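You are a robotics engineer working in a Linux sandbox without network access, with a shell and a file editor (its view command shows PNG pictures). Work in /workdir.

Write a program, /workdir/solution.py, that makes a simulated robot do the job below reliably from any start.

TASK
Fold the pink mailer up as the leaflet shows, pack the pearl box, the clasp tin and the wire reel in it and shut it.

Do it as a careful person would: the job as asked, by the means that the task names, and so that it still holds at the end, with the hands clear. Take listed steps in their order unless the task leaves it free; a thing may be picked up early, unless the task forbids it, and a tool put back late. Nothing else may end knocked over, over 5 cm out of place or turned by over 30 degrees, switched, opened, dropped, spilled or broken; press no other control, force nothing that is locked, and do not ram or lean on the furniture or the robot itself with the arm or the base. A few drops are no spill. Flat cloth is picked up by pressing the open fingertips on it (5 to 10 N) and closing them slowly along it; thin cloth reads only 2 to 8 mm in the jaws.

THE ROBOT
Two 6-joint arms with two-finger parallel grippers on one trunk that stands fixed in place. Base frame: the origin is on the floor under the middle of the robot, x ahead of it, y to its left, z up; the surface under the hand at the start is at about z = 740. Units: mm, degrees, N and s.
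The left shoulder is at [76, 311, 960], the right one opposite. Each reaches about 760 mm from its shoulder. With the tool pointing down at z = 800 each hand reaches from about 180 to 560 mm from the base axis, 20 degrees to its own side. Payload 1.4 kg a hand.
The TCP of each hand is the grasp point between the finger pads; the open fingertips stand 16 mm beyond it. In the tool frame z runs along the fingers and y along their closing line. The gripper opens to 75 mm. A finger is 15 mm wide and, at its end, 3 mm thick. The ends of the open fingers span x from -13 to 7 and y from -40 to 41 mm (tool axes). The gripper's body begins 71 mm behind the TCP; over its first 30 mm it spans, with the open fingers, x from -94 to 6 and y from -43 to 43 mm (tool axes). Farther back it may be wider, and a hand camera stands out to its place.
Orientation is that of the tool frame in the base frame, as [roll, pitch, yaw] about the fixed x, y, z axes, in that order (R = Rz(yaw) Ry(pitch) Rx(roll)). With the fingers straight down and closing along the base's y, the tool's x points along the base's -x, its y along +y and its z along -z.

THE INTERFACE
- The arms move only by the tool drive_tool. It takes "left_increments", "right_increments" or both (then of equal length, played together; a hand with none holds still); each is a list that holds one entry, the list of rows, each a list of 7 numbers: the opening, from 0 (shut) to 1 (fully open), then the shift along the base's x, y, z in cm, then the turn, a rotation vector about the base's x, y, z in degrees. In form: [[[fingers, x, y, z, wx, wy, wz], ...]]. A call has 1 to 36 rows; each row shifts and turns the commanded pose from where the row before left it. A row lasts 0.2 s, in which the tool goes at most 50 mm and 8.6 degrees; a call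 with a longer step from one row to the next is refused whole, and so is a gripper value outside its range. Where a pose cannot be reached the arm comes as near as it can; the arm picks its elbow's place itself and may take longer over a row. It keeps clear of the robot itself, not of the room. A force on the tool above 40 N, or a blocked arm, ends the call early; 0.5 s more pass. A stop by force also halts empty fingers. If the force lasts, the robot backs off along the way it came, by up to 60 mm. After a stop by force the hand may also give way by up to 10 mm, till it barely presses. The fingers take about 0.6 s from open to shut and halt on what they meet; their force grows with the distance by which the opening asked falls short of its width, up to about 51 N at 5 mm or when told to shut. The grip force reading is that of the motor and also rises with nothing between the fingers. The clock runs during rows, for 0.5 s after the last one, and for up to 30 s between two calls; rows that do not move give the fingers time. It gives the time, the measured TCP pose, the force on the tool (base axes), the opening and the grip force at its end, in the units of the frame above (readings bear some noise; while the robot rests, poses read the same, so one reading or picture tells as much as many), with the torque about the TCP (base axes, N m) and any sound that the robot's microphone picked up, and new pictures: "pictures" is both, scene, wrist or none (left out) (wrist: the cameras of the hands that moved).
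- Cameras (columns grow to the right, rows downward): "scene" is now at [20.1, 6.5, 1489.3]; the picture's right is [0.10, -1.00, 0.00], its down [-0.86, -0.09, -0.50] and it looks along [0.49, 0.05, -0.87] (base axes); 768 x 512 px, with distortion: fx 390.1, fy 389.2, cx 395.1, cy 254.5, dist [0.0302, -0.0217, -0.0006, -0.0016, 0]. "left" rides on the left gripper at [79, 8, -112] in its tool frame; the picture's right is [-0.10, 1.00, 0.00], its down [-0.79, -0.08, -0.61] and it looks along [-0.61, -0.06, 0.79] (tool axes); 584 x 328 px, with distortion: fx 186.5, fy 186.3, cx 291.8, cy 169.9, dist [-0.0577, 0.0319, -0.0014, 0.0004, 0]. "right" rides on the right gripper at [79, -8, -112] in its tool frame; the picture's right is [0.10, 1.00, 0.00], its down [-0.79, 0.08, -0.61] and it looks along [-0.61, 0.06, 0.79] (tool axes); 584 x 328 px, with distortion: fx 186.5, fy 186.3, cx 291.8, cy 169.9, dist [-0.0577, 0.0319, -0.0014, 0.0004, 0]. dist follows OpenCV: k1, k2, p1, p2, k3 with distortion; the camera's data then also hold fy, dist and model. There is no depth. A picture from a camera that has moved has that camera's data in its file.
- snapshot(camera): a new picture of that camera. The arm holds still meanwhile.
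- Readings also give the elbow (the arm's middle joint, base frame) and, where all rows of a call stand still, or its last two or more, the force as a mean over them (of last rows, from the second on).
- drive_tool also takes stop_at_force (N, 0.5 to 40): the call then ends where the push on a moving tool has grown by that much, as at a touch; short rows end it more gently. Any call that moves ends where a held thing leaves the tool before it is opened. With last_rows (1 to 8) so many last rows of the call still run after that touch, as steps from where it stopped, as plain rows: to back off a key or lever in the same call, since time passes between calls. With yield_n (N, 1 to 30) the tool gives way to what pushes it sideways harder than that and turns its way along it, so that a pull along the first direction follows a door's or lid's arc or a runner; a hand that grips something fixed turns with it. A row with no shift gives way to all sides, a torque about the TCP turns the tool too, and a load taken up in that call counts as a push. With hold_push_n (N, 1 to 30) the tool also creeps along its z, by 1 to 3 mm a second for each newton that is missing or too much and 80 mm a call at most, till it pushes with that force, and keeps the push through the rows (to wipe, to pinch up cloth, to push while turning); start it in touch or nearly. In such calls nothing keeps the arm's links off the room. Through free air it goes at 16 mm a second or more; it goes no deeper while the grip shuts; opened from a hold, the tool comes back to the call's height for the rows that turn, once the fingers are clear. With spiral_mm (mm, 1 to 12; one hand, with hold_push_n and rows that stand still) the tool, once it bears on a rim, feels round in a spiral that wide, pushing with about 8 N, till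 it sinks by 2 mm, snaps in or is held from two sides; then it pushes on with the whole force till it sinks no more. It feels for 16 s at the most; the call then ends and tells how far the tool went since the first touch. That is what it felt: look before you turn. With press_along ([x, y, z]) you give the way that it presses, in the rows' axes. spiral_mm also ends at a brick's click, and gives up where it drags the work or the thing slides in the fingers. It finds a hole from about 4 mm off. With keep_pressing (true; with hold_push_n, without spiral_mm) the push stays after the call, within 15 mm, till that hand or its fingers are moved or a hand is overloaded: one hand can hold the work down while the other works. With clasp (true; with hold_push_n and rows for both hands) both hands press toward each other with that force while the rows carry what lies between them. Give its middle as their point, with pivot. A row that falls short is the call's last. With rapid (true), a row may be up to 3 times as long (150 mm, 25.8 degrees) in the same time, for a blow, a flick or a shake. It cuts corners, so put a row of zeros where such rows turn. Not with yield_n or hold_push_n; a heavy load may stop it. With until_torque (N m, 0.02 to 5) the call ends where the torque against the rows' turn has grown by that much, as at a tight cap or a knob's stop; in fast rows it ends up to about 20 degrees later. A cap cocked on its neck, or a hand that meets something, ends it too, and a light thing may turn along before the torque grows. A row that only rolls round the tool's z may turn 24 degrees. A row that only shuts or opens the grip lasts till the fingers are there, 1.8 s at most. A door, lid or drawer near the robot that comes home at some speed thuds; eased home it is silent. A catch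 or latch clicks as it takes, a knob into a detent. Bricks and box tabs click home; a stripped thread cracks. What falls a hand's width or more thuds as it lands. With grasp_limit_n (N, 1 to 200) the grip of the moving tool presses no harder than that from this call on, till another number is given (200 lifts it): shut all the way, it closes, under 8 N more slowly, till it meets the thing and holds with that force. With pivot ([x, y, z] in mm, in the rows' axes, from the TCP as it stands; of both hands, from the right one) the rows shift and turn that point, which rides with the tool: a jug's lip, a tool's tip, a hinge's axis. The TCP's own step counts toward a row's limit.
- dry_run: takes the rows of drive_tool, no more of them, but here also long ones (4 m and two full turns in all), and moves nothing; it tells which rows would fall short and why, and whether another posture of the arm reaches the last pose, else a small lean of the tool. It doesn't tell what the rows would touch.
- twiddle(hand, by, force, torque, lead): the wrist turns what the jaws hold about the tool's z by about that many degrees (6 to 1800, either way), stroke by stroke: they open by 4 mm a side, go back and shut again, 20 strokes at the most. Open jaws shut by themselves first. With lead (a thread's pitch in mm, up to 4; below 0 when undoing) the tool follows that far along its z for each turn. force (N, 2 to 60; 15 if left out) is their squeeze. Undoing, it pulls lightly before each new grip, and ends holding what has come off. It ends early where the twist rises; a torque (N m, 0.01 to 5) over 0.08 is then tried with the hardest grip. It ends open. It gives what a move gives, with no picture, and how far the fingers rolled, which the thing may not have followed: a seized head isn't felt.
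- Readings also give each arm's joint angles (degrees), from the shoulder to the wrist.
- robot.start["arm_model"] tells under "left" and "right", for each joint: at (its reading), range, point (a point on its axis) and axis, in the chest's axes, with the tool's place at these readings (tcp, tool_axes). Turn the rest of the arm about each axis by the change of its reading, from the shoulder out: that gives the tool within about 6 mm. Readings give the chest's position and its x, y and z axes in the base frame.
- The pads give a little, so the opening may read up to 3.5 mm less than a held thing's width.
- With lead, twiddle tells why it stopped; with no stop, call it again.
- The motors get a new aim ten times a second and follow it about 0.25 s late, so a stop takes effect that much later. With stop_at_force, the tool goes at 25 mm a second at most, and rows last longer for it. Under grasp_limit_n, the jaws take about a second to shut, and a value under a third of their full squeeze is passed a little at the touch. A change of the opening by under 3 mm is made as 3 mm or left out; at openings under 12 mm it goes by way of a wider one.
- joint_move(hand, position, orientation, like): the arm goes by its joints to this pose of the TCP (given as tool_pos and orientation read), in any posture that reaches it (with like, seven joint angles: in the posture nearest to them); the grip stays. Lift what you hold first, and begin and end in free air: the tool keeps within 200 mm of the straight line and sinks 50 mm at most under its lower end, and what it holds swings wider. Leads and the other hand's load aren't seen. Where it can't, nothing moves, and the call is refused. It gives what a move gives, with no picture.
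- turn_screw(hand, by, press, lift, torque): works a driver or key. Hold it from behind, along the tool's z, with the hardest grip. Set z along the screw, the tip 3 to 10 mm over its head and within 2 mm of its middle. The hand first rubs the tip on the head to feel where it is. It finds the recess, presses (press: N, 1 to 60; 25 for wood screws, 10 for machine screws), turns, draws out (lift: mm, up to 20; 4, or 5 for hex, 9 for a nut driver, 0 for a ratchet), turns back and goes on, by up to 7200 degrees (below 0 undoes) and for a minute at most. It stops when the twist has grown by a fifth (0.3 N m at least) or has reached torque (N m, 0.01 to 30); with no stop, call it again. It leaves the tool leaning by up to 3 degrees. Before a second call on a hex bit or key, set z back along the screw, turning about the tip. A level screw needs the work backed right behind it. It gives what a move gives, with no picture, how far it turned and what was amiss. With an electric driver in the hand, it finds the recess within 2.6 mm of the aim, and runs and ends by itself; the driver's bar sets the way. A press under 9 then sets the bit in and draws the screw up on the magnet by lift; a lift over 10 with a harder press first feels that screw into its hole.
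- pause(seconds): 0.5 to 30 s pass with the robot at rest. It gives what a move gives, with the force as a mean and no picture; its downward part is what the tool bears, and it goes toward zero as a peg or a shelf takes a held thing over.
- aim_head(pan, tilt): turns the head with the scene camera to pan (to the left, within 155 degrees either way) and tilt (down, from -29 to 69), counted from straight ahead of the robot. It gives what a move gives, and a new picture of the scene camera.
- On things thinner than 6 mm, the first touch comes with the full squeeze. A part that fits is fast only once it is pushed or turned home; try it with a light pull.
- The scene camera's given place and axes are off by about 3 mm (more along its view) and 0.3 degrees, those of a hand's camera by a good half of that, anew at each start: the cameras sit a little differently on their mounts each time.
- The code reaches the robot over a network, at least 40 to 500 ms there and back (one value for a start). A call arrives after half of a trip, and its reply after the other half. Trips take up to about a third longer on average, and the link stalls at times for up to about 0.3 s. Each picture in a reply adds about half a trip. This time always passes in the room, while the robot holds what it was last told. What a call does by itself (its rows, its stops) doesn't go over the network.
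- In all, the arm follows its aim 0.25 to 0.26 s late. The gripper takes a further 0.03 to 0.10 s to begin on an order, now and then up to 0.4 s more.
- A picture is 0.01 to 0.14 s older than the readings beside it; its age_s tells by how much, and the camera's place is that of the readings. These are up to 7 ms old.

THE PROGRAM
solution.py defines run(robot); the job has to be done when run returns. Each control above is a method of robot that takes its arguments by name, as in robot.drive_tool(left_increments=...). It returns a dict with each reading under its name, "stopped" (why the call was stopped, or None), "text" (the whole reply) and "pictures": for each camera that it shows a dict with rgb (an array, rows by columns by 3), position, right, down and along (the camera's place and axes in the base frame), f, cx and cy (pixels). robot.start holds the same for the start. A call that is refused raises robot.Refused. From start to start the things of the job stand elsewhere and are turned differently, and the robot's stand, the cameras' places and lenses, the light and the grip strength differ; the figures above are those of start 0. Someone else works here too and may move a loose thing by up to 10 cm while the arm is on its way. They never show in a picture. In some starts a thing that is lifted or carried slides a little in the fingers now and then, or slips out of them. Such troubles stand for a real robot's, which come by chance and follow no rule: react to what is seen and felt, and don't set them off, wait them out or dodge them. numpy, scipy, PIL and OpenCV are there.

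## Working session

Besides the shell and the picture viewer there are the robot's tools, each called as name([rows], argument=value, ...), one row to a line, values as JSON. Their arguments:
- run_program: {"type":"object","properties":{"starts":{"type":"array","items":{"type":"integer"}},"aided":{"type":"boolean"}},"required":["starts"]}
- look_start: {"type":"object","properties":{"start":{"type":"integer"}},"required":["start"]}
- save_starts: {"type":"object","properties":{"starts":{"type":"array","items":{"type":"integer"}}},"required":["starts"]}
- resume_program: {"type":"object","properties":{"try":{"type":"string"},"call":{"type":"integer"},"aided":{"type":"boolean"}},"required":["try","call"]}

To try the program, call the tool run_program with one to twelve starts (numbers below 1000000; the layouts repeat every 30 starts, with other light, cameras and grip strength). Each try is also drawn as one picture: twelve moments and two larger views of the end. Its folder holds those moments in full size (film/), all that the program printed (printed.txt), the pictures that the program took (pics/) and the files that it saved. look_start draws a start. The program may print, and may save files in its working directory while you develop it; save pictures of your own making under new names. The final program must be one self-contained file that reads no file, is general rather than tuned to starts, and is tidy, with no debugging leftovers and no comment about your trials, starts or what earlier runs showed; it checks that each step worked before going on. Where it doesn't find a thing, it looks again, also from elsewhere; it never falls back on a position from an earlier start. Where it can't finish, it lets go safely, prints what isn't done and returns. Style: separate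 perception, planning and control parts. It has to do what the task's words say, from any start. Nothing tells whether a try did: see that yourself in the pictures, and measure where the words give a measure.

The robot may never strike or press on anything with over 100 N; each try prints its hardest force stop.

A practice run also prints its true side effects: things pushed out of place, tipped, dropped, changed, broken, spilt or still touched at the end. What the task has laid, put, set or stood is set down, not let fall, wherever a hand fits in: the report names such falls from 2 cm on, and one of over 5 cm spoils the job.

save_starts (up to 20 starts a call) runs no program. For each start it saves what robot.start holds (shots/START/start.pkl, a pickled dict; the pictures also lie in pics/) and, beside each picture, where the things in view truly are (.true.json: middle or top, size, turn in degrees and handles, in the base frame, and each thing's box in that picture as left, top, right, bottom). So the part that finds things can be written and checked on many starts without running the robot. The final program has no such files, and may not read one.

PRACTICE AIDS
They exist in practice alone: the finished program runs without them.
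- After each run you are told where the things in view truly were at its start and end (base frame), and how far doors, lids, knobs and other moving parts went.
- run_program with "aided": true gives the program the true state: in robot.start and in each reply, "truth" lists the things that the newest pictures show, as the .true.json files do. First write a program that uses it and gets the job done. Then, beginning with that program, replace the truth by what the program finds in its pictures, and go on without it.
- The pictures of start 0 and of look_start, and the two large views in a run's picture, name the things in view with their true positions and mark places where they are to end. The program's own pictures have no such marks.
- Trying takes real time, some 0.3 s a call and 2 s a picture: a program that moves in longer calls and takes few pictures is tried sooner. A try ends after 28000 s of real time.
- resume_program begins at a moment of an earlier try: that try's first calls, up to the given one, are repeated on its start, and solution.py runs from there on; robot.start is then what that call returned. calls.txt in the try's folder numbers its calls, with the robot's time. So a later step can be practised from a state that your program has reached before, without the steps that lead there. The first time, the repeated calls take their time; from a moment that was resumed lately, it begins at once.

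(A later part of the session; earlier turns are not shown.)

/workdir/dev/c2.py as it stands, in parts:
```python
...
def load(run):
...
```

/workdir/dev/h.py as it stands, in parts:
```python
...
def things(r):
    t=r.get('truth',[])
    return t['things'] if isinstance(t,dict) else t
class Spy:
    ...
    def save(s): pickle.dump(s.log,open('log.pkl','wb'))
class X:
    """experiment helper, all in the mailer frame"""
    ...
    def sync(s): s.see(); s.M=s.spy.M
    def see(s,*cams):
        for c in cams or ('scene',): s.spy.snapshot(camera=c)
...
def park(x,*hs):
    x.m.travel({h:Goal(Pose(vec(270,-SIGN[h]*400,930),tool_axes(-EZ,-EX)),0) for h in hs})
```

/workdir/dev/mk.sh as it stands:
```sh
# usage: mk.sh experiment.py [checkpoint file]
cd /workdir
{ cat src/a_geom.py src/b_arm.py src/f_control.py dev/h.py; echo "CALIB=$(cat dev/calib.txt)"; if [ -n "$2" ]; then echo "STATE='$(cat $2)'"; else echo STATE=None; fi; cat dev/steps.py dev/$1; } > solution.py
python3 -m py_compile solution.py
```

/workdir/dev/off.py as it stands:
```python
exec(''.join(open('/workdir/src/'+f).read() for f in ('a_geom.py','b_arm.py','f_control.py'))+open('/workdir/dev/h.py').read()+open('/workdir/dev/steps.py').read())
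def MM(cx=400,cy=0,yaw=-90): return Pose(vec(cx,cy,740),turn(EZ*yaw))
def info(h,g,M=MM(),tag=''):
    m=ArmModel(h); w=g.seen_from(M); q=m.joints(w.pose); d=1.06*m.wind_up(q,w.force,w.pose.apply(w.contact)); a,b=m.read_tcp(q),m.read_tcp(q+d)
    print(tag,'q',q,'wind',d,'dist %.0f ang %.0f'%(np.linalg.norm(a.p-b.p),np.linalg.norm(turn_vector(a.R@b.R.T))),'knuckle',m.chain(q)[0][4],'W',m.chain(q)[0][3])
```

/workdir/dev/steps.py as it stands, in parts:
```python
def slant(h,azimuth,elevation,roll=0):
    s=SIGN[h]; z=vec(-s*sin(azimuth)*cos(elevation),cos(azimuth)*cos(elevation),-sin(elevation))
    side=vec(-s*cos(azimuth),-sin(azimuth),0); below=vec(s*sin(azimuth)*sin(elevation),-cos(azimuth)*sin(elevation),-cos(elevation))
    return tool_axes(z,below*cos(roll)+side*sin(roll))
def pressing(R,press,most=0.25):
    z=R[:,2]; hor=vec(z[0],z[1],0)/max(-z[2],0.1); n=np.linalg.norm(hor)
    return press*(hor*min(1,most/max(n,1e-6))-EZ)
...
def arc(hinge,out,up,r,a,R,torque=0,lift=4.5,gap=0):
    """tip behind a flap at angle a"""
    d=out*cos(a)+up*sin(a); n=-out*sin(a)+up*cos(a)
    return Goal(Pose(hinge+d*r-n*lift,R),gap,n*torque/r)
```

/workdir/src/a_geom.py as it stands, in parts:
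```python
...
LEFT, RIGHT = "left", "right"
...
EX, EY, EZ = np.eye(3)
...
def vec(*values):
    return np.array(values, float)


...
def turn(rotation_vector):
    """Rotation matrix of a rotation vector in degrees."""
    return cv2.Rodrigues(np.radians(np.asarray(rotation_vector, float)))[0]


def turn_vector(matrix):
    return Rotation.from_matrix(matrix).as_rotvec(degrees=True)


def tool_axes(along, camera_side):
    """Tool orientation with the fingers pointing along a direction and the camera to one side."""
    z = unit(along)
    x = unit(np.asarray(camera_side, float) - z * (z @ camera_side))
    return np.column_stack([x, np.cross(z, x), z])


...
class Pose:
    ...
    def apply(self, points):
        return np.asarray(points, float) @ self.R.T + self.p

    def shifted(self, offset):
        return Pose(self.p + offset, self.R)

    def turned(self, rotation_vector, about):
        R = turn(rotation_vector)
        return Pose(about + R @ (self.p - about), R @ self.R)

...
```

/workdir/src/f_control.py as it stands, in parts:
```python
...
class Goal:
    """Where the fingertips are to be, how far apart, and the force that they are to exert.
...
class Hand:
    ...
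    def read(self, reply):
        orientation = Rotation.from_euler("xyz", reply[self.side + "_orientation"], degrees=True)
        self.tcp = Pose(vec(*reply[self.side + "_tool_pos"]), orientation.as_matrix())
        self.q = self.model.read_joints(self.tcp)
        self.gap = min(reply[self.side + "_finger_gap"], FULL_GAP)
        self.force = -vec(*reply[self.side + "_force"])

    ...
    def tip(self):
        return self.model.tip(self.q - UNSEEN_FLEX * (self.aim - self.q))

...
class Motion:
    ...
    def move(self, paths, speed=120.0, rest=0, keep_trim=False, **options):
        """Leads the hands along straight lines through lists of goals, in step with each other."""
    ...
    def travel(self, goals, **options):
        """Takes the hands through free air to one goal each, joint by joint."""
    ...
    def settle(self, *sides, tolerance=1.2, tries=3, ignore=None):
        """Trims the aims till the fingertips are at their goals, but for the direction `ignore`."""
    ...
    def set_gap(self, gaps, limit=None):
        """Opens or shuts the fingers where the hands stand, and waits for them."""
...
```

```bash
cd /workdir; cat > dev/e11.py <<'E'
def probe(x,h,name,edge,out,length,R0,upto=42,press=20,grip=10,off=0,tilt=3,most=0.15,inward=0):
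    x.sync()
    gap=min(75,length+off+7); mid=edge-out*(length+off-gap/2); axis=np.cross(out,EZ)
    P=Pose(mid,R0).turned(axis*-tilt,mid)
    s=np.sign(P.R[:,1]@-out); B=vec(0,s*gap/2,0)
    x.travel(**{h:Goal(P.shifted(EZ*55),gap)})
    x.move(**{h:Goal(P.shifted(EZ*7),gap)}); x.m.settle(h)
    x.move(**{h:[Goal(P,gap,contact=B),Goal(P,gap,pressing(P.R,press,most),B*0.6)]},speed=60,keep_trim=True); t=x.tip(h); o=f'{name} e{t.p-P.p} r{turn_vector(t.R@P.R.T)}'
    x.m.set_gap({h:0},limit=grip)
    g=x.m[h].gap; P=Pose(x.tip(h).p,P.R); B=vec(0,s*(g/2+2),0); piv=P.apply(B); o+=f' g{g}:'
    def at(a,f): Q=P.turned(axis*a,piv); return Goal(Q,0,pressing(Q.R,f,most),B)
    for a in np.arange(7,upto+1,7):
        x.move(**{h:at(a,press)},keep_trim=True,speed=70,pictures='scene'); x.see(h); t=x.tip(h)
        o+=f' [{turn_vector(t.R@P.R.T)@axis:.0f} {x.spy.ang.get(name,-1):.0f} g{x.m[h].gap:.0f} f{x.m.reply[h+"_gripper_force"]:.0f}]'
        if x.m[h].gap<35: break
    Q=P.turned(axis*a,piv); gap=min(75,x.m[h].gap+12)
    x.move(**{h:[at(a,6),Goal(Q.shifted(EZ*2),gap),Goal(Q.shifted(EZ*5),gap),Goal(Q.shifted(-Q.R[:,2]*30+EZ*20),gap),Goal(Q.shifted(-Q.R[:,2]*50+EZ*50),gap)]},keep_trim=True,speed=80)
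    park(x,h); x.see(); print(o,'->',x.spy.ang.get(name))
def run(robot):
    c=[t['centre'] for t in things(robot.start) if t['name']=='pink mailer'][0]
    start=min(STARTS,key=lambda k:np.hypot(*(vec(*c[:2])-STARTS[k])))
    x=X(robot,start)
    try:
        park(x,LEFT,RIGHT); x.sync(); print(start,x.spy.raw)
        v={8:dict(),27:dict(grip=15,press=22),15:dict(tilt=7)}[start]
        probe(x,RIGHT,'front',vec(50,-119.5,0),-EY,63,turn(EY*20)@tool_axes(-EZ,EX),42,**v)
        probe(x,RIGHT,'back_earR',vec(147,83,0),EX,52,slant(RIGHT,0,65),35,**v)
        probe(x,LEFT,'back_earL',vec(-147,83,0),-EX,52,slant(LEFT,0,65),35,**v)
    finally: x.spy.save()
E
python3 - <<'E' >> dev/steps.py
import json
d={}
for s in (8,27,15):
    t=json.load(open(f'/workdir/shots/{s}/pics/000_scene.true.json')); t=t['things'] if isinstance(t,dict) else t
    d[s]=[x['centre'][:2] for x in t if x['name']=='pink mailer'][0]
print('STARTS=',d)
E
tail -1 dev/steps.py; sh dev/mk.sh e11.py
cat > dev/t.py <<'E'
exec(open('/workdir/dev/off.py').read())
for cx in (380,410):
  for el in (55,65):
    for a in (0,35,45):
      P=Pose(vec(121,83,0),slant(RIGHT,0,el)).turned(np.cross(EX,EZ)*a,vec(95,83,0))
      info(RIGHT,Goal(P,0,pressing(P.R,20,.15)),MM(cx),f'{cx} ear el{el} a{a}')
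E
python3 dev/t.py
```

```text
STARTS= {8: [394.0, -21.0], 27: [449.0, -20.0], 15: [456.0, -76.0]}
380 ear el55 a0 q [ 27.9  37.2 116.1  -5.  105.6  23.5] wind [-0.4  5.9  3.1  7.9 -1.9  0. ] dist 100 ang 17 knuckle [ 397.7 -121.   915.5] W [ 363.3 -139.2  978.4]
380 ear el55 a35 q [ 40.1  51.5  89.7  27.3 136.8  23.8] wind [ -0.9   6.1   2.9  -0.7 -11.8   2.8] dist 84 ang 14 knuckle [397.7 -15.6 898.7] W [386.5 -25.1 971.2]
380 ear el55 a45 q [ 42.6  58.7  78.9  39.4 144.5  26.2] wind [ -1.    6.1   2.7  -4.  -14.2   3.6] dist 89 ang 15 knuckle [397.7  10.7 882.5] W [394.9   8.1 956.4]
380 ear el65 a0 q [ 25.9  40.9 104.4  12.  100.6  23.7] wind [-0.4  5.9  2.9  3.  -0.3  0. ] dist 79 ang 12 knuckle [ 429.2 -121.   924.2] W [ 403.4 -133.5  992.4]
380 ear el65 a35 q [ 38.1  58.5  73.2  47.4 132.1  29.7] wind [-1.   6.2  2.8 -4.6 -9.9  2.7] dist 78 ang 11 knuckle [429.2 -10.7 905.8] W [428.3 -11.4 979.8]
380 ear el65 a45 q [ 40.6  68.   58.4  62.2 139.6  34.1] wind [ -1.    6.2   2.6  -8.1 -12.1   3.5] dist 87 ang 13 knuckle [429.2  16.8 888.6] W [437.6  24.  961.8]
410 ear el55 a0 q [ 26.   41.1 108.4  -1.7 104.5  21.7] wind [-0.4  6.3  3.3  8.  -1.8  0. ] dist 107 ang 18 knuckle [ 427.7 -121.   915.5] W [ 392.3 -138.3  978.1]
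410 ear el55 a35 q [ 37.7  55.3  82.1  28.7 136.3  20.4] wind [ -0.9   6.5   3.1   0.1 -11.8   2.8] dist 92 ang 14 knuckle [427.7 -15.6 898.7] W [413.6 -26.5 970.5]
410 ear el55 a45 q [ 40.2  62.6  71.   40.1 144.4  22.1] wind [ -1.    6.5   2.9  -3.  -14.4   3.6] dist 97 ang 15 knuckle [427.7  10.7 882.5] W [421.5   5.4 956. ]
410 ear el65 a0 q [ 24.2  45.4  95.7  15.8 100.   22.1] wind [-0.4  6.4  3.1  3.1 -0.3  0. ] dist 86 ang 13 knuckle [ 459.2 -121.   924.2] W [ 432.8 -132.9  992.3]
410 ear el65 a35 q [ 35.9  63.7  62.8  50.7 132.   26.8] wind [ -1.    6.6   3.   -4.  -10.1   2.7] dist 85 ang 11 knuckle [459.2 -10.7 905.8] W [456.2 -12.8 979.7]
410 ear el65 a45 q [ 38.4  74.6  44.8  66.6 139.9  30.7] wind [ -1.1   6.6   2.8  -7.2 -12.4   3.5] dist 94 ang 13 knuckle [459.2  16.8 888.6] W [465.3  21.7 962.2]
```

run_program(starts=[8,27,15], aided=true)

```text
start 8: the program ran to its end; ended at 99 s after 59 calls; force stops 0; side effects: none; picture: runs/025_start8/film.png
truly, at the start (base frame, mm): pink mailer middle [394.0, -21.0, 741.0], turned -88.0 degrees; pearl box middle [666.0, 266.0, 748.0], turned 91.0 degrees; pink mailer inside top [398.0, -21.0, 743.0], turned -88.0 degrees; clasp tin middle [423.0, 296.0, 748.0], turned 148.0 degrees; wire reel middle [491.0, -398.0, 748.0], turned 29.0 degrees; pink mailer right wall top middle [400.0, -186.0, 741.0], turned to 0.0 degrees (shut 90.0, open 0.0); pink mailer right outer wall middle [399.0, -151.0, 741.0], turned to -0.0 degrees (shut 90.0, open 0.0); pink mailer right front ear middle [312.0, -144.0, 741.0], turned to -0.0 degrees (shut 90.0, open 0.0); pink mailer right inner wall middle [402.0, -220.0, 741.0], turned to 0.0 degrees (shut 90.0, open 0.0); pink mailer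 left front ear middle [303.0, 95.0, 741.0], turned to -0.0 degrees (shut 90.0, open 0.0); pink mailer left outer wall middle [389.0, 109.0, 741.0], turned to -0.0 degrees (shut 90.0, open 0.0); pink mailer left wall top middle [387.0, 144.0, 741.0], turned to 0.0 degrees (shut 90.0, open 0.0); pink mailer right back ear middle [485.0, -138.0, 741.0], turned to 0.0 degrees (shut 90.0, open 0.0); pink mailer left inner wall middle [386.0, 178.0, 741.0], turned to 0.0 degrees (shut 90.0, open 0.0); pink mailer front wall middle [306.0, -25.0, 741.0], turned to 0.0 degrees (shut 90.0, open 0.0); pink mailer left back ear middle [476.0, 102.0, 741.0], turned to 0.0 degrees (shut 90.0, open 0.0)
truly, at the end (base frame, mm): pink mailer middle [381.0, -22.0, 742.0], turned -90.0 degrees; pearl box middle [666.0, 266.0, 748.0], turned 91.0 degrees; pink mailer inside top [385.0, -22.0, 743.0], turned -90.0 degrees; clasp tin middle [423.0, 296.0, 748.0], turned 148.0 degrees; wire reel middle [491.0, -398.0, 748.0], turned 29.0 degrees; pink mailer right inner wall middle [382.0, -221.0, 742.0], turned to -0.0 degrees (shut 90.0, open 0.0); pink mailer right wall top middle [382.0, -187.0, 742.0], turned to -0.0 degrees (shut 90.0, open 0.0); pink mailer left inner wall middle [379.0, 177.0, 742.0], turned to -0.0 degrees (shut 90.0, open 0.0); pink mailer right front ear middle [295.0, -143.0, 742.0], turned to 0.1 degrees (shut 90.0, open 0.0); pink mailer right outer wall middle [382.0, -152.0, 742.0], turned to 0.0 degrees (shut 90.0, open 0.0); pink mailer left wall top middle [379.0, 143.0, 742.0], turned to -0.0 degrees (shut 90.0, open 0.0); pink mailer left front ear middle [293.0, 97.0, 742.0], turned to 0.0 degrees (shut 90.0, open 0.0); pink mailer left outer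 wall middle [380.0, 108.0, 742.0], turned to 0.1 degrees (shut 90.0, open 0.0); pink mailer right back ear middle [468.0, -141.0, 747.0], turned to 12.0 degrees (shut 90.0, open 0.0); pink mailer left back ear middle [466.0, 98.0, 747.0], turned to 12.3 degrees (shut 90.0, open 0.0); pink mailer front wall middle [293.0, -23.0, 742.0], turned to 0.0 degrees (shut 90.0, open 0.0)
truly, parts that move: pink mailer right wall top turns from 90 (shut) to 0 (open) degrees: 0 at the start, 0 to 0 on the way, -0 at the end; pink mailer right outer wall turns from 90 (shut) to 0 (open) degrees: -0 at the start, -0 to 0.1 on the way, 0 at the end; pink mailer right front ear turns from 90 (shut) to 0 (open) degrees: -0 at the start, -0 to 0.1 on the way, 0.1 at the end; pink mailer right inner wall turns from 90 (shut) to 0 (open) degrees: 0 at the start, 0 to 0 on the way, -0 at the end; pink mailer left front ear turns from 90 (shut) to 0 (open) degrees: -0 at the start, -0 to -0 on the way, 0 at the end; pink mailer left outer wall turns from 90 (shut) to 0 (open) degrees: -0 at the start, -0 to 0.1 on the way, 0.1 at the end; pink mailer left wall top turns from 90 (shut) to 0 (open) degrees: 0 at the start, 0 to 0 on the way, -0 at the end; pink mailer right back ear turns from 90 (shut) to 0 (open) degrees: 0 at the start, 0 to 33.4 on the way, 12 at the end
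8 ([394.0, -21.0, 741.0], -88.0, 0)
front e[-4.6 -1.6  2.4] r[-1.1  1.9  0.4] g58.7: [7 5 g59 f7] [13 0 g46 f1] [20 0 g25 f0] -> 0.1
back_earR e[-1.2  1.   2.7] r[ 0.3 -0.8  0.3] g52.6: [6 5 g52 f7] [12 12 g52 f6] [20 20 g48 f21] [27 27 g48 f12] [34 33 g48 f11] -> 12.0
back_earL e[0.3 2.4 4. ] r[ 0.8  0.7 -0.1] g52.8: [6 6 g53 f7] [14 14 g50 f9] [20 20 g50 f8] [27 27 g50 f7] [34 34 g50 f6] -> 12.3

start 27: the program ran to its end; ended at 104 s after 62 calls; force stops 0; side effects: none; picture: runs/025_start27/film.png
truly, at the start (base frame, mm): pink mailer middle [449.0, -20.0, 741.0], turned -85.0 degrees; pearl box middle [375.0, 267.0, 748.0], turned 97.0 degrees; pink mailer inside top [453.0, -19.0, 743.0], turned -85.0 degrees; clasp tin middle [408.0, 431.0, 748.0], turned -54.0 degrees; wire reel middle [524.0, -398.0, 748.0], turned -23.0 degrees; pink mailer front wall middle [362.0, -27.0, 741.0], turned to 0.0 degrees (shut 90.0, open 0.0); pink mailer right front ear middle [373.0, -146.0, 741.0], turned to -0.0 degrees (shut 90.0, open 0.0); pink mailer right outer wall middle [460.0, -149.0, 741.0], turned to -0.0 degrees (shut 90.0, open 0.0); pink mailer right wall top middle [463.0, -184.0, 741.0], turned to 0.0 degrees (shut 90.0, open 0.0); pink mailer left front ear middle [353.0, 93.0, 741.0], turned to -0.0 degrees (shut 90.0, open 0.0); pink mailer right inner wall middle [466.0, -218.0, 741.0], turned to 0.0 degrees (shut 90.0, open 0.0); pink mailer right back ear middle [546.0, -132.0, 741.0], turned to 0.0 degrees (shut 90.0, open 0.0); pink mailer back wall middle [537.0, -12.0, 741.0], turned to -0.0 degrees (shut 90.0, open 0.0); pink mailer left outer wall middle [438.0, 110.0, 741.0], turned to -0.0 degrees (shut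 90.0, open 0.0); pink mailer left inner wall middle [433.0, 179.0, 741.0], turned to 0.0 degrees (shut 90.0, open 0.0); pink mailer left wall top middle [436.0, 145.0, 741.0], turned to 0.0 degrees (shut 90.0, open 0.0)
truly, at the end (base frame, mm): pink mailer middle [433.0, -19.0, 742.0], turned -87.0 degrees; pearl box middle [375.0, 267.0, 748.0], turned 97.0 degrees; pink mailer inside top [437.0, -18.0, 743.0], turned -87.0 degrees; clasp tin middle [408.0, 431.0, 748.0], turned -54.0 degrees; wire reel middle [524.0, -398.0, 748.0], turned -23.0 degrees; pink mailer right inner wall middle [444.0, -217.0, 742.0], turned to -0.0 degrees (shut 90.0, open 0.0); pink mailer left inner wall middle [422.0, 180.0, 742.0], turned to -0.0 degrees (shut 90.0, open 0.0); pink mailer right front ear middle [353.0, -143.0, 742.0], turned to 0.1 degrees (shut 90.0, open 0.0); pink mailer right wall top middle [442.0, -183.0, 742.0], turned to -0.0 degrees (shut 90.0, open 0.0); pink mailer left wall top middle [424.0, 146.0, 742.0], turned to -0.0 degrees (shut 90.0, open 0.0); pink mailer right outer wall middle [440.0, -148.0, 742.0], turned to 0.0 degrees (shut 90.0, open 0.0); pink mailer left front ear middle [340.0, 96.0, 742.0], turned to 0.0 degrees (shut 90.0, open 0.0); pink mailer left outer wall middle [426.0, 111.0, 742.0], turned to 0.1 degrees (shut 90.0, open 0.0); pink mailer right back ear middle [526.0, -133.0, 747.0], turned to 12.9 degrees (shut 90.0, open 0.0); pink mailer left back ear middle [513.0, 105.0, 747.0], turned to 11.9 degrees (shut 90.0, open 0.0); pink mailer front wall middle [346.0, -23.0, 742.0], turned to 0.1 degrees (shut 90.0, open 0.0)
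truly, parts that move: pink mailer front wall turns from 90 (shut) to 0 (open) degrees: 0 at the start, 0 to 11.8 on the way, 0.1 at the end; pink mailer right front ear turns from 90 (shut) to 0 (open) degrees: -0 at the start, -0 to 0.1 on the way, 0.1 at the end; pink mailer right outer wall turns from 90 (shut) to 0 (open) degrees: -0 at the start, -0 to 0.1 on the way, 0 at the end; pink mailer right wall top turns from 90 (shut) to 0 (open) degrees: 0 at the start, 0 to 0 on the way, -0 at the end; pink mailer left front ear turns from 90 (shut) to 0 (open) degrees: -0 at the start, -0 to -0 on the way, 0 at the end; pink mailer right inner wall turns from 90 (shut) to 0 (open) degrees: 0 at the start, 0 to 0 on the way, -0 at the end; pink mailer right back ear turns from 90 (shut) to 0 (open) degrees: 0 at the start, 0 to 33.6 on the way, 12.9 at the end; pink mailer back wall turns from 90 (shut) to 0 (open) degrees: -0 at the start, -0.1 to -0 on the way, -0 at the end
27 ([449.0, -20.0, 741.0], -85.0, 0)
front e[-2.5 -1.4  1. ] r[-0.9  1.  -0.3] g59.3: [7 5 g59 f11] [13 12 g59 f11] [20 0 g43 f0] [26 0 g14 f0] -> 0.1
back_earR e[0.4 2.1 2.5] r[ 0.1 -0.9 -0.1] g52.3: [6 6 g52 f9] [14 13 g51 f10] [20 20 g50 f11] [27 27 g50 f10] [34 34 g49 f11] -> 12.9
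back_earL e[-1.3 -1.1  0.9] r[-0.4  0.7  0.1] g50.2: [6 6 g50 f11] [13 12 g50 f11] [19 19 g50 f9] [26 26 g49 f12] [33 33 g49 f11] -> 11.9

start 15: the program ran to its end; ended at 95 s after 41 calls; force stops 1, the hardest at 40 N; side effects: none; picture: runs/025_start15/film.png
truly, at the start (base frame, mm): pink mailer middle [456.0, -76.0, 741.0], turned -89.0 degrees; pearl box middle [487.0, 252.0, 748.0], turned -167.0 degrees; pink mailer inside top [460.0, -76.0, 743.0], turned -89.0 degrees; clasp tin middle [580.0, 187.0, 748.0], turned 98.0 degrees; wire reel middle [545.0, -350.0, 748.0], turned 32.0 degrees; pink mailer front wall middle [368.0, -77.0, 741.0], turned to 0.0 degrees (shut 90.0, open 0.0); pink mailer right front ear middle [371.0, -197.0, 741.0], turned to -0.0 degrees (shut 90.0, open 0.0); pink mailer right outer wall middle [458.0, -206.0, 741.0], turned to -0.0 degrees (shut 90.0, open 0.0); pink mailer left front ear middle [368.0, 43.0, 741.0], turned to -0.0 degrees (shut 90.0, open 0.0); pink mailer right wall top middle [458.0, -241.0, 741.0], turned to 0.0 degrees (shut 90.0, open 0.0); pink mailer right inner wall middle [459.0, -275.0, 741.0], turned to 0.0 degrees (shut 90.0, open 0.0); pink mailer left outer wall middle [454.0, 54.0, 741.0], turned to -0.0 degrees (shut 90.0, open 0.0); pink mailer back wall middle [544.0, -75.0, 741.0], turned to -0.0 degrees (shut 90.0, open 0.0); pink mailer right back ear middle [544.0, -195.0, 741.0], turned to 0.0 degrees (shut 90.0, open 0.0); pink mailer left wall top middle [454.0, 89.0, 741.0], turned to 0.0 degrees (shut 90.0, open 0.0); pink mailer left inner wall middle [453.0, 123.0, 741.0], turned to 0.0 degrees (shut 90.0, open 0.0)
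truly, at the end (base frame, mm): pink mailer middle [457.0, -77.0, 742.0], turned -90.0 degrees; pearl box middle [487.0, 252.0, 748.0], turned -167.0 degrees; pink mailer inside top [461.0, -77.0, 743.0], turned -90.0 degrees; clasp tin middle [580.0, 187.0, 748.0], turned 98.0 degrees; wire reel middle [545.0, -350.0, 748.0], turned 32.0 degrees; pink mailer right inner wall middle [459.0, -276.0, 742.0], turned to -0.0 degrees (shut 90.0, open 0.0); pink mailer right front ear middle [372.0, -197.0, 742.0], turned to 0.2 degrees (shut 90.0, open 0.0); pink mailer right wall top middle [459.0, -242.0, 742.0], turned to -0.0 degrees (shut 90.0, open 0.0); pink mailer right outer wall middle [458.0, -207.0, 742.0], turned to 0.0 degrees (shut 90.0, open 0.0); pink mailer left inner wall middle [456.0, 122.0, 742.0], turned to -0.0 degrees (shut 90.0, open 0.0); pink mailer front wall middle [370.0, -77.0, 742.0], turned to -0.0 degrees (shut 90.0, open 0.0); pink mailer right back ear middle [545.0, -196.0, 742.0], turned to 0.0 degrees (shut 90.0, open 0.0); pink mailer left wall top middle [456.0, 88.0, 742.0], turned to -0.0 degrees (shut 90.0, open 0.0); pink mailer left front ear middle [370.0, 42.0, 742.0], turned to 0.2 degrees (shut 90.0, open 0.0); pink mailer left outer wall middle [457.0, 53.0, 742.0], turned to 0.0 degrees (shut 90.0, open 0.0)
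truly, parts that move: pink mailer front wall turns from 90 (shut) to 0 (open) degrees: 0 at the start, 0 to 0.7 on the way, -0 at the end; pink mailer right front ear turns from 90 (shut) to 0 (open) degrees: -0 at the start, -0 to 0.2 on the way, 0.2 at the end; pink mailer right outer wall turns from 90 (shut) to 0 (open) degrees: -0 at the start, -0 to 0.4 on the way, 0 at the end; pink mailer left front ear turns from 90 (shut) to 0 (open) degrees: -0 at the start, -0 to 0.2 on the way, 0.2 at the end; pink mailer right wall top turns from 90 (shut) to 0 (open) degrees: 0 at the start, 0 to 0 on the way, -0 at the end; pink mailer right inner wall turns from 90 (shut) to 0 (open) degrees: 0 at the start, 0 to 0 on the way, -0 at the end; pink mailer left outer wall turns from 90 (shut) to 0 (open) degrees: -0 at the start, -0 to 0.1 on the way, 0 at the end; pink mailer back wall turns from 90 (shut) to 0 (open) degrees: -0 at the start, -0.1 to -0 on the way, -0 at the end
15 ([456.0, -76.0, 741.0], -89.0, 0)
   ! 7 stopped in row 1 (right hand): the force on the tool passed its limit at 40 N (the readings are from after the stop); the commanded pose is now the measured one
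front e[-1.2 -2.5 -0.1] r[-0.2  0.3  0.3] g58.1: [8 0 g38 f4] [13 0 g0 f5] -> -0.0
back_earR e[-0.8  2.7  7.3] r[ 0.6 -1.   0.3] g27.3: [5 -0 g27 f9] -> -0.0
back_earL e[ 0.  -0.9  5.5] r[ 1.   1.4 -0.4] g26.1: [5 -0 g26 f11] -> 0.0
```

```bash
cd /workdir; cat > dev/t.py <<'E'
exec(open('/workdir/dev/off.py').read())
for cx in (350,410):
  H=vec(72,-56.5,1.5)
  for az in (90,75):
    for a,el in ((0,35),(30,22),(90,22),(140,40)):
      info(RIGHT,arc(H,-EY,EZ,50,a,slant(RIGHT,az,el,-90),300),MM(cx),f'{cx} front az{az} a{a}')
  H=vec(72,56.5,1.5)
  for az in (90,100):
    for a,el in ((0,35),(30,22),(90,22),(140,40)):
      info(RIGHT,arc(H,EY,EZ,50,a,slant(RIGHT,az,el,90),300),MM(cx),f'{cx} back az{az} a{a}')
E
python3 dev/t.py
```

```text
350 front az90 a0 q [  30.3   50.3  169.   -75.    45.  -134.5] wind [ 0.  -1.2 -0.2 -5.8 -3.1 -1.4] dist 32 ang 9 knuckle [ 196.3 -220.4  840.9] W [ 159.  -242.2  901. ]
350 front az90 a30 q [  23.1   61.5  168.9  -94.5   31.5 -131.3] wind [-0.5 -1.4 -0.7 -7.1 -0.6 -1.4] dist 35 ang 10 knuckle [ 200.7 -240.   830.5] W [ 153.3 -260.2  883.6]
350 front az90 a90 q [  18.3   38.3  164.   -60.1   28.3 -138.6] wind [-1.  -0.7 -1.6 -4.4  4.4 -0. ] dist 35 ang 8 knuckle [ 241.8 -240.   859.4] W [ 198.7 -254.2  917.9]
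350 front az90 a140 q [  21.9   24.4  150.9  -19.3   44.7 -148. ] wind [-0.7  0.6 -0.4 -0.5  5.1  1. ] dist 20 ang 6 knuckle [ 281.7 -210.8  893.6] W [ 253.8 -222.   961.2]
350 front az75 a0 q [  44.2   67.1  172.7 -110.7   65.2 -108.9] wind [ 0.  -1.2 -0.1 -7.6 -0.8 -1.4] dist 41 ang 10 knuckle [ 159.5 -203.2  840.9] W [ 118.4 -243.2  887.7]
350 front az75 a30 q [  38.2   85.4  170.6 -139.3   56.3 -105.6] wind [-0.5 -1.4 -0.4 -8.7  1.9 -1.5] dist 46 ang 12 knuckle [ 158.9 -222.1  830.5] W [ 107.  -263.   863.8]
350 front az75 a90 q [  29.1   57.5  171.8 -109.1   48.3 -111.1] wind [-1.  -0.7 -1.2 -3.3  5.3 -0.2] dist 32 ang 8 knuckle [ 199.9 -222.1  859.4] W [ 144.  -253.2  896.5]
350 front az75 a140 q [  29.5   24.7  160.5  -45.1   56.9 -123.2] wind [-0.7  0.7 -0.3  1.5  4.3  0.8] dist 19 ang 5 knuckle [ 247.4 -193.9  893.6] W [ 206.1 -217.2  950.3]
350 back az90 a0 q [10.2 61.1 86.6 18.2 36.3 17.4] wind [ 0.  -1.9 -0.8  0.1 -5.5  1.4] dist 32 ang 6 knuckle [ 503.7 -220.4  840.9] W [ 485.9 -223.6  912.7]
350 back az90 a30 q [ 7.8 61.  90.7  9.8 23.3 20. ] wind [ 0.5 -1.1  0.1  2.5 -6.3  1.4] dist 29 ang 7 knuckle [ 499.3 -240.   830.5] W [ 476.  -243.2  900.7]
350 back az90 a90 q [  8.6  50.3 105.8   3.6  23.5  21.9] wind [ 1.   0.8  1.5  4.9 -2.5 -0. ] dist 28 ang 8 knuckle [ 458.2 -240.   859.4] W [ 432.9 -243.8  928.8]
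350 back az90 a140 q [ 14.   40.3 114.7   9.   42.   21.2] wind [ 0.7  1.7  1.7  4.5  2.4 -1. ] dist 37 ang 8 knuckle [ 418.3 -210.8  893.6] W [ 398.4 -215.8  964.7]
350 back az100 a0 q [10.9 68.8 68.8 41.2 35.   1.5] wind [ 0.  -1.9 -0.8  1.6 -5.4  1.4] dist 33 ang 5 knuckle [ 528.8 -210.   840.9] W [ 527.2 -210.3  914.9]
350 back az100 a30 q [ 8.6 70.8 67.3 45.3 22.  -3.7] wind [ 0.5 -1.1  0.   4.3 -5.3  1.4] dist 30 ang 7 knuckle [ 527.7 -229.3  830.5] W [ 532.1 -228.6  904.3]
350 back az100 a90 q [ 9.4 58.2 86.7 36.6 22.  -1.6] wind [ 1.   0.8  1.4  5.1 -0.3  0.1] dist 25 ang 7 knuckle [ 486.7 -229.3  859.4] W [ 488.5 -229.   933.4]
350 back az100 a140 q [ 14.6  45.5 103.   26.   40.2   7.2] wind [ 0.7  1.7  1.6  3.5  3.  -0.9] dist 33 ang 7 knuckle [ 441.7 -200.5  893.6] W [ 434.8 -202.3  967.2]
410 front az90 a0 q [  22.1   41.5  156.4  -46.1   40.6 -144.8] wind [ 0.  -1.3 -0.5 -4.9 -3.8 -1.4] dist 33 ang 9 knuckle [ 256.3 -220.4  840.9] W [ 223.9 -233.6  906.1]
410 front az90 a30 q [  16.6   47.4  157.2  -60.    27.3 -141.4] wind [-0.5 -1.5 -1.2 -6.5 -1.7 -1.4] dist 38 ang 11 knuckle [ 260.7 -240.   830.5] W [ 219.8 -252.3  890.9]
410 front az90 a90 q [  13.9   36.3  149.5  -36.6   25.9 -146.5] wind [-1.  -0.7 -1.7 -4.6  3.6  0. ] dist 35 ang 8 knuckle [ 301.8 -240.   859.4] W [ 265.  -249.1  922.9]
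410 front az90 a140 q [  17.6   30.6  135.8   -6.2   43.1 -153.8] wind [-0.7  0.8 -0.3 -1.   5.   1. ] dist 21 ang 5 knuckle [ 341.7 -210.8  893.6] W [ 317.8 -218.4  963.2]
410 front az75 a0 q [  31.3   50.5  164.2  -80.6   55.5 -118.8] wind [ 0.  -1.4 -0.5 -7.  -1.7 -1.4] dist 41 ang 10 knuckle [ 219.5 -203.2  840.9] W [ 174.1 -230.7  892.4]
410 front az75 a30 q [  26.1   63.6  164.6 -106.6   45.7 -113.2] wind [-0.5 -1.6 -0.9 -8.3  1.  -1.5] dist 47 ang 12 knuckle [ 218.9 -222.1  830.5] W [ 162.3 -249.8  869.2]
410 front az75 a90 q [  21.3   44.6  161.   -81.3   41.6 -117. ] wind [-1.  -0.7 -1.5 -3.7  5.  -0.2] dist 36 ang 8 knuckle [ 259.9 -222.1  859.4] W [ 203.  -244.3  901.1]
410 front az75 a140 q [  23.2   28.3  146.9  -31.7   53.  -129.2] wind [-0.7  0.8 -0.3  0.9  4.4  0.8] dist 20 ang 5 knuckle [ 307.4 -193.9  893.6] W [ 267.  -211.2  953.1]
410 back az90 a0 q [ 9.  73.5 59.2 34.8 36.  15.4] wind [ 0.  -2.1 -1.   0.3 -5.5  1.4] dist 37 ang 6 knuckle [ 563.7 -220.4  840.9] W [ 547.8 -222.9  913.2]
410 back az90 a30 q [ 6.9 72.2 65.  26.3 23.  17.8] wind [ 0.5 -1.4 -0.2  2.7 -6.2  1.4] dist 32 ang 7 knuckle [ 559.3 -240.   830.5] W [ 538.4 -242.5  901.5]
410 back az90 a90 q [ 7.5 59.6 84.7 17.9 23.2 19.3] wind [ 1.   0.8  1.4  5.  -2.2 -0. ] dist 27 ang 8 knuckle [ 518.2 -240.   859.4] W [ 495.8 -242.9  929.8]
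410 back az90 a140 q [12.  49.4 95.7 21.  41.5 18.4] wind [ 0.7  1.9  1.7  4.3  2.6 -1. ] dist 39 ang 8 knuckle [ 478.3 -210.8  893.6] W [ 460.8 -214.5  965.4]
410 back az100 a0 q [ 9.7 95.  13.8 71.7 35.  -0.6] wind [ 0.  -2.1 -0.9  1.7 -5.4  1.3] dist 38 ang 5 knuckle [ 586.1 -210.4  841.2] W [ 586.7 -210.3  915.2]
410 back az100 a30 q [ 7.6 96.1 13.8 75.9 22.1 -6.3] wind [ 0.5 -1.4 -0.4  4.3 -5.1  1.2] dist 33 ang 6 knuckle [ 581.1 -230.1  831.2] W [ 588.6 -229.1  904.8]
410 back az100 a90 q [ 8.3 71.6 58.1 54.6 22.1 -4.6] wind [1.  0.8 1.1 5.1 0.1 0.1] dist 23 ang 7 knuckle [ 546.7 -229.3  859.4] W [ 552.1 -228.5  933.2]
410 back az100 a140 q [12.7 56.  81.5 39.3 40.1  4.2] wind [ 0.7  1.9  1.5  3.3  3.2 -0.9] dist 35 ang 7 knuckle [ 501.7 -200.5  893.6] W [ 497.6 -201.4  967.4]
```

```bash
cd /workdir; cat > dev/t.py <<'E'
exec(open('/workdir/dev/off.py').read())
for cx in (390,):
  for az,Xs in ((80,100),(60,75),(45,75),(30,60)):
    H=vec(Xs,-56.5,1.5)
    for a,el in ((0,35),(30,30),(30,45),(90,45),(140,55)):
      g=arc(H,-EY,EZ,50,a,slant(RIGHT,az,el,90),300)
      info(RIGHT,g,MM(cx),f'{cx} front az{az} a{a} el{el} cam{(MM(cx)@g.pose).apply(vec(90,0,-127))}')
E
python3 dev/t.py
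```

```text
390 front az80 a0 el35 cam[ 176.8 -186.8  809.8] q [ 10.6  41.3 147.7 -35.6  39.9  33.2] wind [ 0.  -1.1 -0.3 -1.5 -5.1  1.4] dist 20 ang 5 knuckle [ 304.2 -254.4  840.9] W [ 271.6 -260.5  907.1]
390 front az80 a30 el30 cam[ 180.2 -192.7  826.1] q [  8.6  37.9 148.6 -35.4  34.8  33.9] wind [-0.5 -1.4 -1.2 -4.1 -2.9  1.4] dist 27 ang 6 knuckle [ 307.2 -262.7  853.2] W [ 271.8 -268.1  918. ]
390 front az80 a30 el45 cam[ 183.7 -172.8  852.4] q [ 14.6  27.4 145.3 -15.3  50.   32.9] wind [-0.5 -1.4 -1.5 -4.7 -2.5  1.2] dist 35 ang 7 knuckle [ 312.2 -234.4  890.7] W [ 284.7 -241.5  959.1]
390 front az80 a90 el45 cam[ 224.8 -172.8  881.3] q [ 12.6  25.5 134.5  -1.   49.3  30.5] wind [-0.9 -0.7 -1.8 -7.   2.7  0.2] dist 44 ang 10 knuckle [ 353.2 -234.4  919.6] W [ 327.3 -240.2  988.7]
390 front az80 a140 el55 cam[ 267.6 -156.1  881.1] q [ 14.9  31.9 119.9  11.8  58.6  29.5] wind [-0.6  0.6 -0.5 -4.4  4.6 -0.6] dist 27 ang 7 knuckle [ 397.3 -210.5  925.5] W [ 377.2 -215.9  996.5]
390 front az60 a0 el35 cam[ 153.5 -120.1  809.8] q [ 21.   49.2 160.9 -78.1  58.9  65.1] wind [ 0.  -1.2 -0.3 -5.1 -3.2  1.4] dist 28 ang 7 knuckle [ 250.2 -227.1  840.9] W [ 198.8 -246.8  890.5]
390 front az60 a30 el30 cam[ 155.  -125.2  826.1] q [ 19.   46.9 163.  -82.5  55.4  66.5] wind [-0.5 -1.5 -1.1 -6.9 -0.   1.5] dist 39 ang 9 knuckle [ 250.4 -234.5  853.2] W [ 194.8 -253.6  898.2]
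390 front az60 a30 el45 cam[ 165.1 -107.8  852.4] q [ 23.8  26.1 158.3 -43.2  65.3  62.7] wind [-0.5 -1.5 -1.5 -6.9 -0.5  1.4] dist 47 ang 10 knuckle [ 264.8 -209.6  890.7] W [ 222.2 -228.3  948.3]
390 front az60 a90 el45 cam[ 206.2 -107.8  881.3] q [ 20.2  20.3 148.8 -26.7  63.1  59.5] wind [-1.  -0.7 -1.8 -6.4  4.3  0.6] dist 48 ang 10 knuckle [ 305.8 -209.6  919.6] W [ 263.5 -225.1  978.3]
390 front az60 a140 el55 cam[254.5 -93.1 881.1] q [ 20.5  26.3 132.2  -6.9  68.6  56. ] wind [-0.7  0.7 -0.3 -2.3  4.9 -0.3] dist 22 ang 6 knuckle [ 357.8 -188.6  925.5] W [ 324.9 -200.9  990.6]
390 front az45 a0 el35 cam[146.3 -84.9 809.8] q [ 29.7  57.5 166.7 -98.2  77.5  81.1] wind [ 0.  -1.3 -0.3 -6.9 -1.8  1.4] dist 38 ang 9 knuckle [ 211.9 -213.3  840.9] W [ 159.9 -243.   884.4]
390 front az45 a30 el30 cam[146.5 -89.1 826.1] q [  28.2   56.5  169.1 -104.4   75.5   81.4] wind [-0.5 -1.5 -1.  -8.4  1.2  1.6] dist 48 ang 11 knuckle [ 210.4 -219.3  853.2] W [ 154.5 -249.3  891.4]
390 front az45 a30 el45 cam[160.8 -74.9 852.4] q [ 30.6  26.6 165.2 -55.9  79.9  79.7] wind [-0.5 -1.5 -1.5 -8.   0.7  1.5] dist 54 ang 11 knuckle [ 230.7 -199.   890.7] W [ 186.4 -225.2  943.9]
390 front az45 a90 el45 cam[201.9 -74.9 881.3] q [ 25.5  17.7 156.7 -37.7  76.3  75.9] wind [-1.  -0.7 -1.7 -6.   4.6  0.9] dist 48 ang 10 knuckle [ 271.8 -199.   919.6] W [ 226.  -220.8  973.5]
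390 front az45 a140 el55 cam[253.8 -62.9 881.1] q [ 23.7  22.9 139.7 -15.7  78.   72.3] wind [-0.7  0.7 -0.3 -1.2  4.4 -0.1] dist 19 ang 5 knuckle [ 328.8 -181.9  925.5] W [ 291.8 -198.1  987.5]
390 front az30 a0 el35 cam[148.4 -34.1 809.8] q [ 46.5  58.  167.2 -99.  103.4  99.6] wind [ 0.  -1.4 -0.4 -7.9 -0.1  1.4] dist 45 ang 10 knuckle [ 178.6 -175.1  840.9] W [ 137.4 -218.4  884.6]
390 front az30 a30 el30 cam[147.7 -37.1 826.1] q [  46.2   57.5  169.7 -106.2  104.    98.3] wind [-0.5 -1.5 -0.9 -8.8  2.5  1.7] dist 53 ang 12 knuckle [ 175.6 -179.3  853.2] W [ 131.8 -225.1  891.3]
390 front az30 a30 el45 cam[165.2 -27.  852.4] q [ 43.9  26.6 166.  -56.8  99.7  99.9] wind [-0.5 -1.5 -1.5 -8.3  2.1  1.6] dist 58 ang 12 knuckle [ 200.6 -164.9  890.7] W [ 163.4 -200.7  943.8]
390 front az30 a90 el45 cam[206.2 -27.  881.3] q [ 36.6  17.1 159.  -40.8  94.7  94.7] wind [-1.1 -0.6 -1.5 -5.3  4.7  1.1] dist 45 ang 10 knuckle [ 241.6 -164.9  919.6] W [ 199.8 -196.1  972.1]
390 front az30 a140 el55 cam[260.8 -18.5 881.1] q [ 31.3  21.5 142.7 -19.2  90.7  91. ] wind [-0.7  0.8 -0.1 -0.1  3.8  0. ] dist 17 ang 4 knuckle [ 302.5 -152.8  925.5] W [ 266.2 -174.9  986.1]
```

```bash
cd /workdir; ls runs/021_start8/film runs/021_start8/pics | head -50; python3 - <<'E'
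import cv2,glob,numpy as np
fs=sorted(glob.glob('/workdir/runs/021_start8/pics/*scene.png'))
ims=[cv2.resize(cv2.imread(f)[190:400,200:620],None,fx=3,fy=3,interpolation=cv2.INTER_CUBIC) for f in (fs[3],fs[-3])]
im=np.vstack(ims); im=(255*(im/255.)**0.55).astype(np.uint8); cv2.imwrite('/workdir/pics/t.png',im)
E
```

```text
runs/021_start8/film:
00_104s.png
01_104s.png
02_116s.png
03_122s.png
04_125s.png
05_129s.png
06_134s.png
07_139s.png
08_143s.png
09_146s.png
10_169s.png
11_169s.png

runs/021_start8/pics:
055_scene.json
055_scene.png
056_scene.json
056_scene.png
068_scene.json
068_scene.png
070_scene.json
070_scene.png
072_scene.json
072_scene.png
074_scene.json
074_scene.png
076_scene.json
076_scene.png
078_scene.json
078_scene.png
080_scene.json
080_scene.png
082_scene.json
082_scene.png
084_scene.json
084_scene.png
086_scene.json
086_scene.png
088_scene.json
088_scene.png
090_scene.json
090_scene.png
092_scene.json
092_scene.png
095_scene.json
095_scene.png
```

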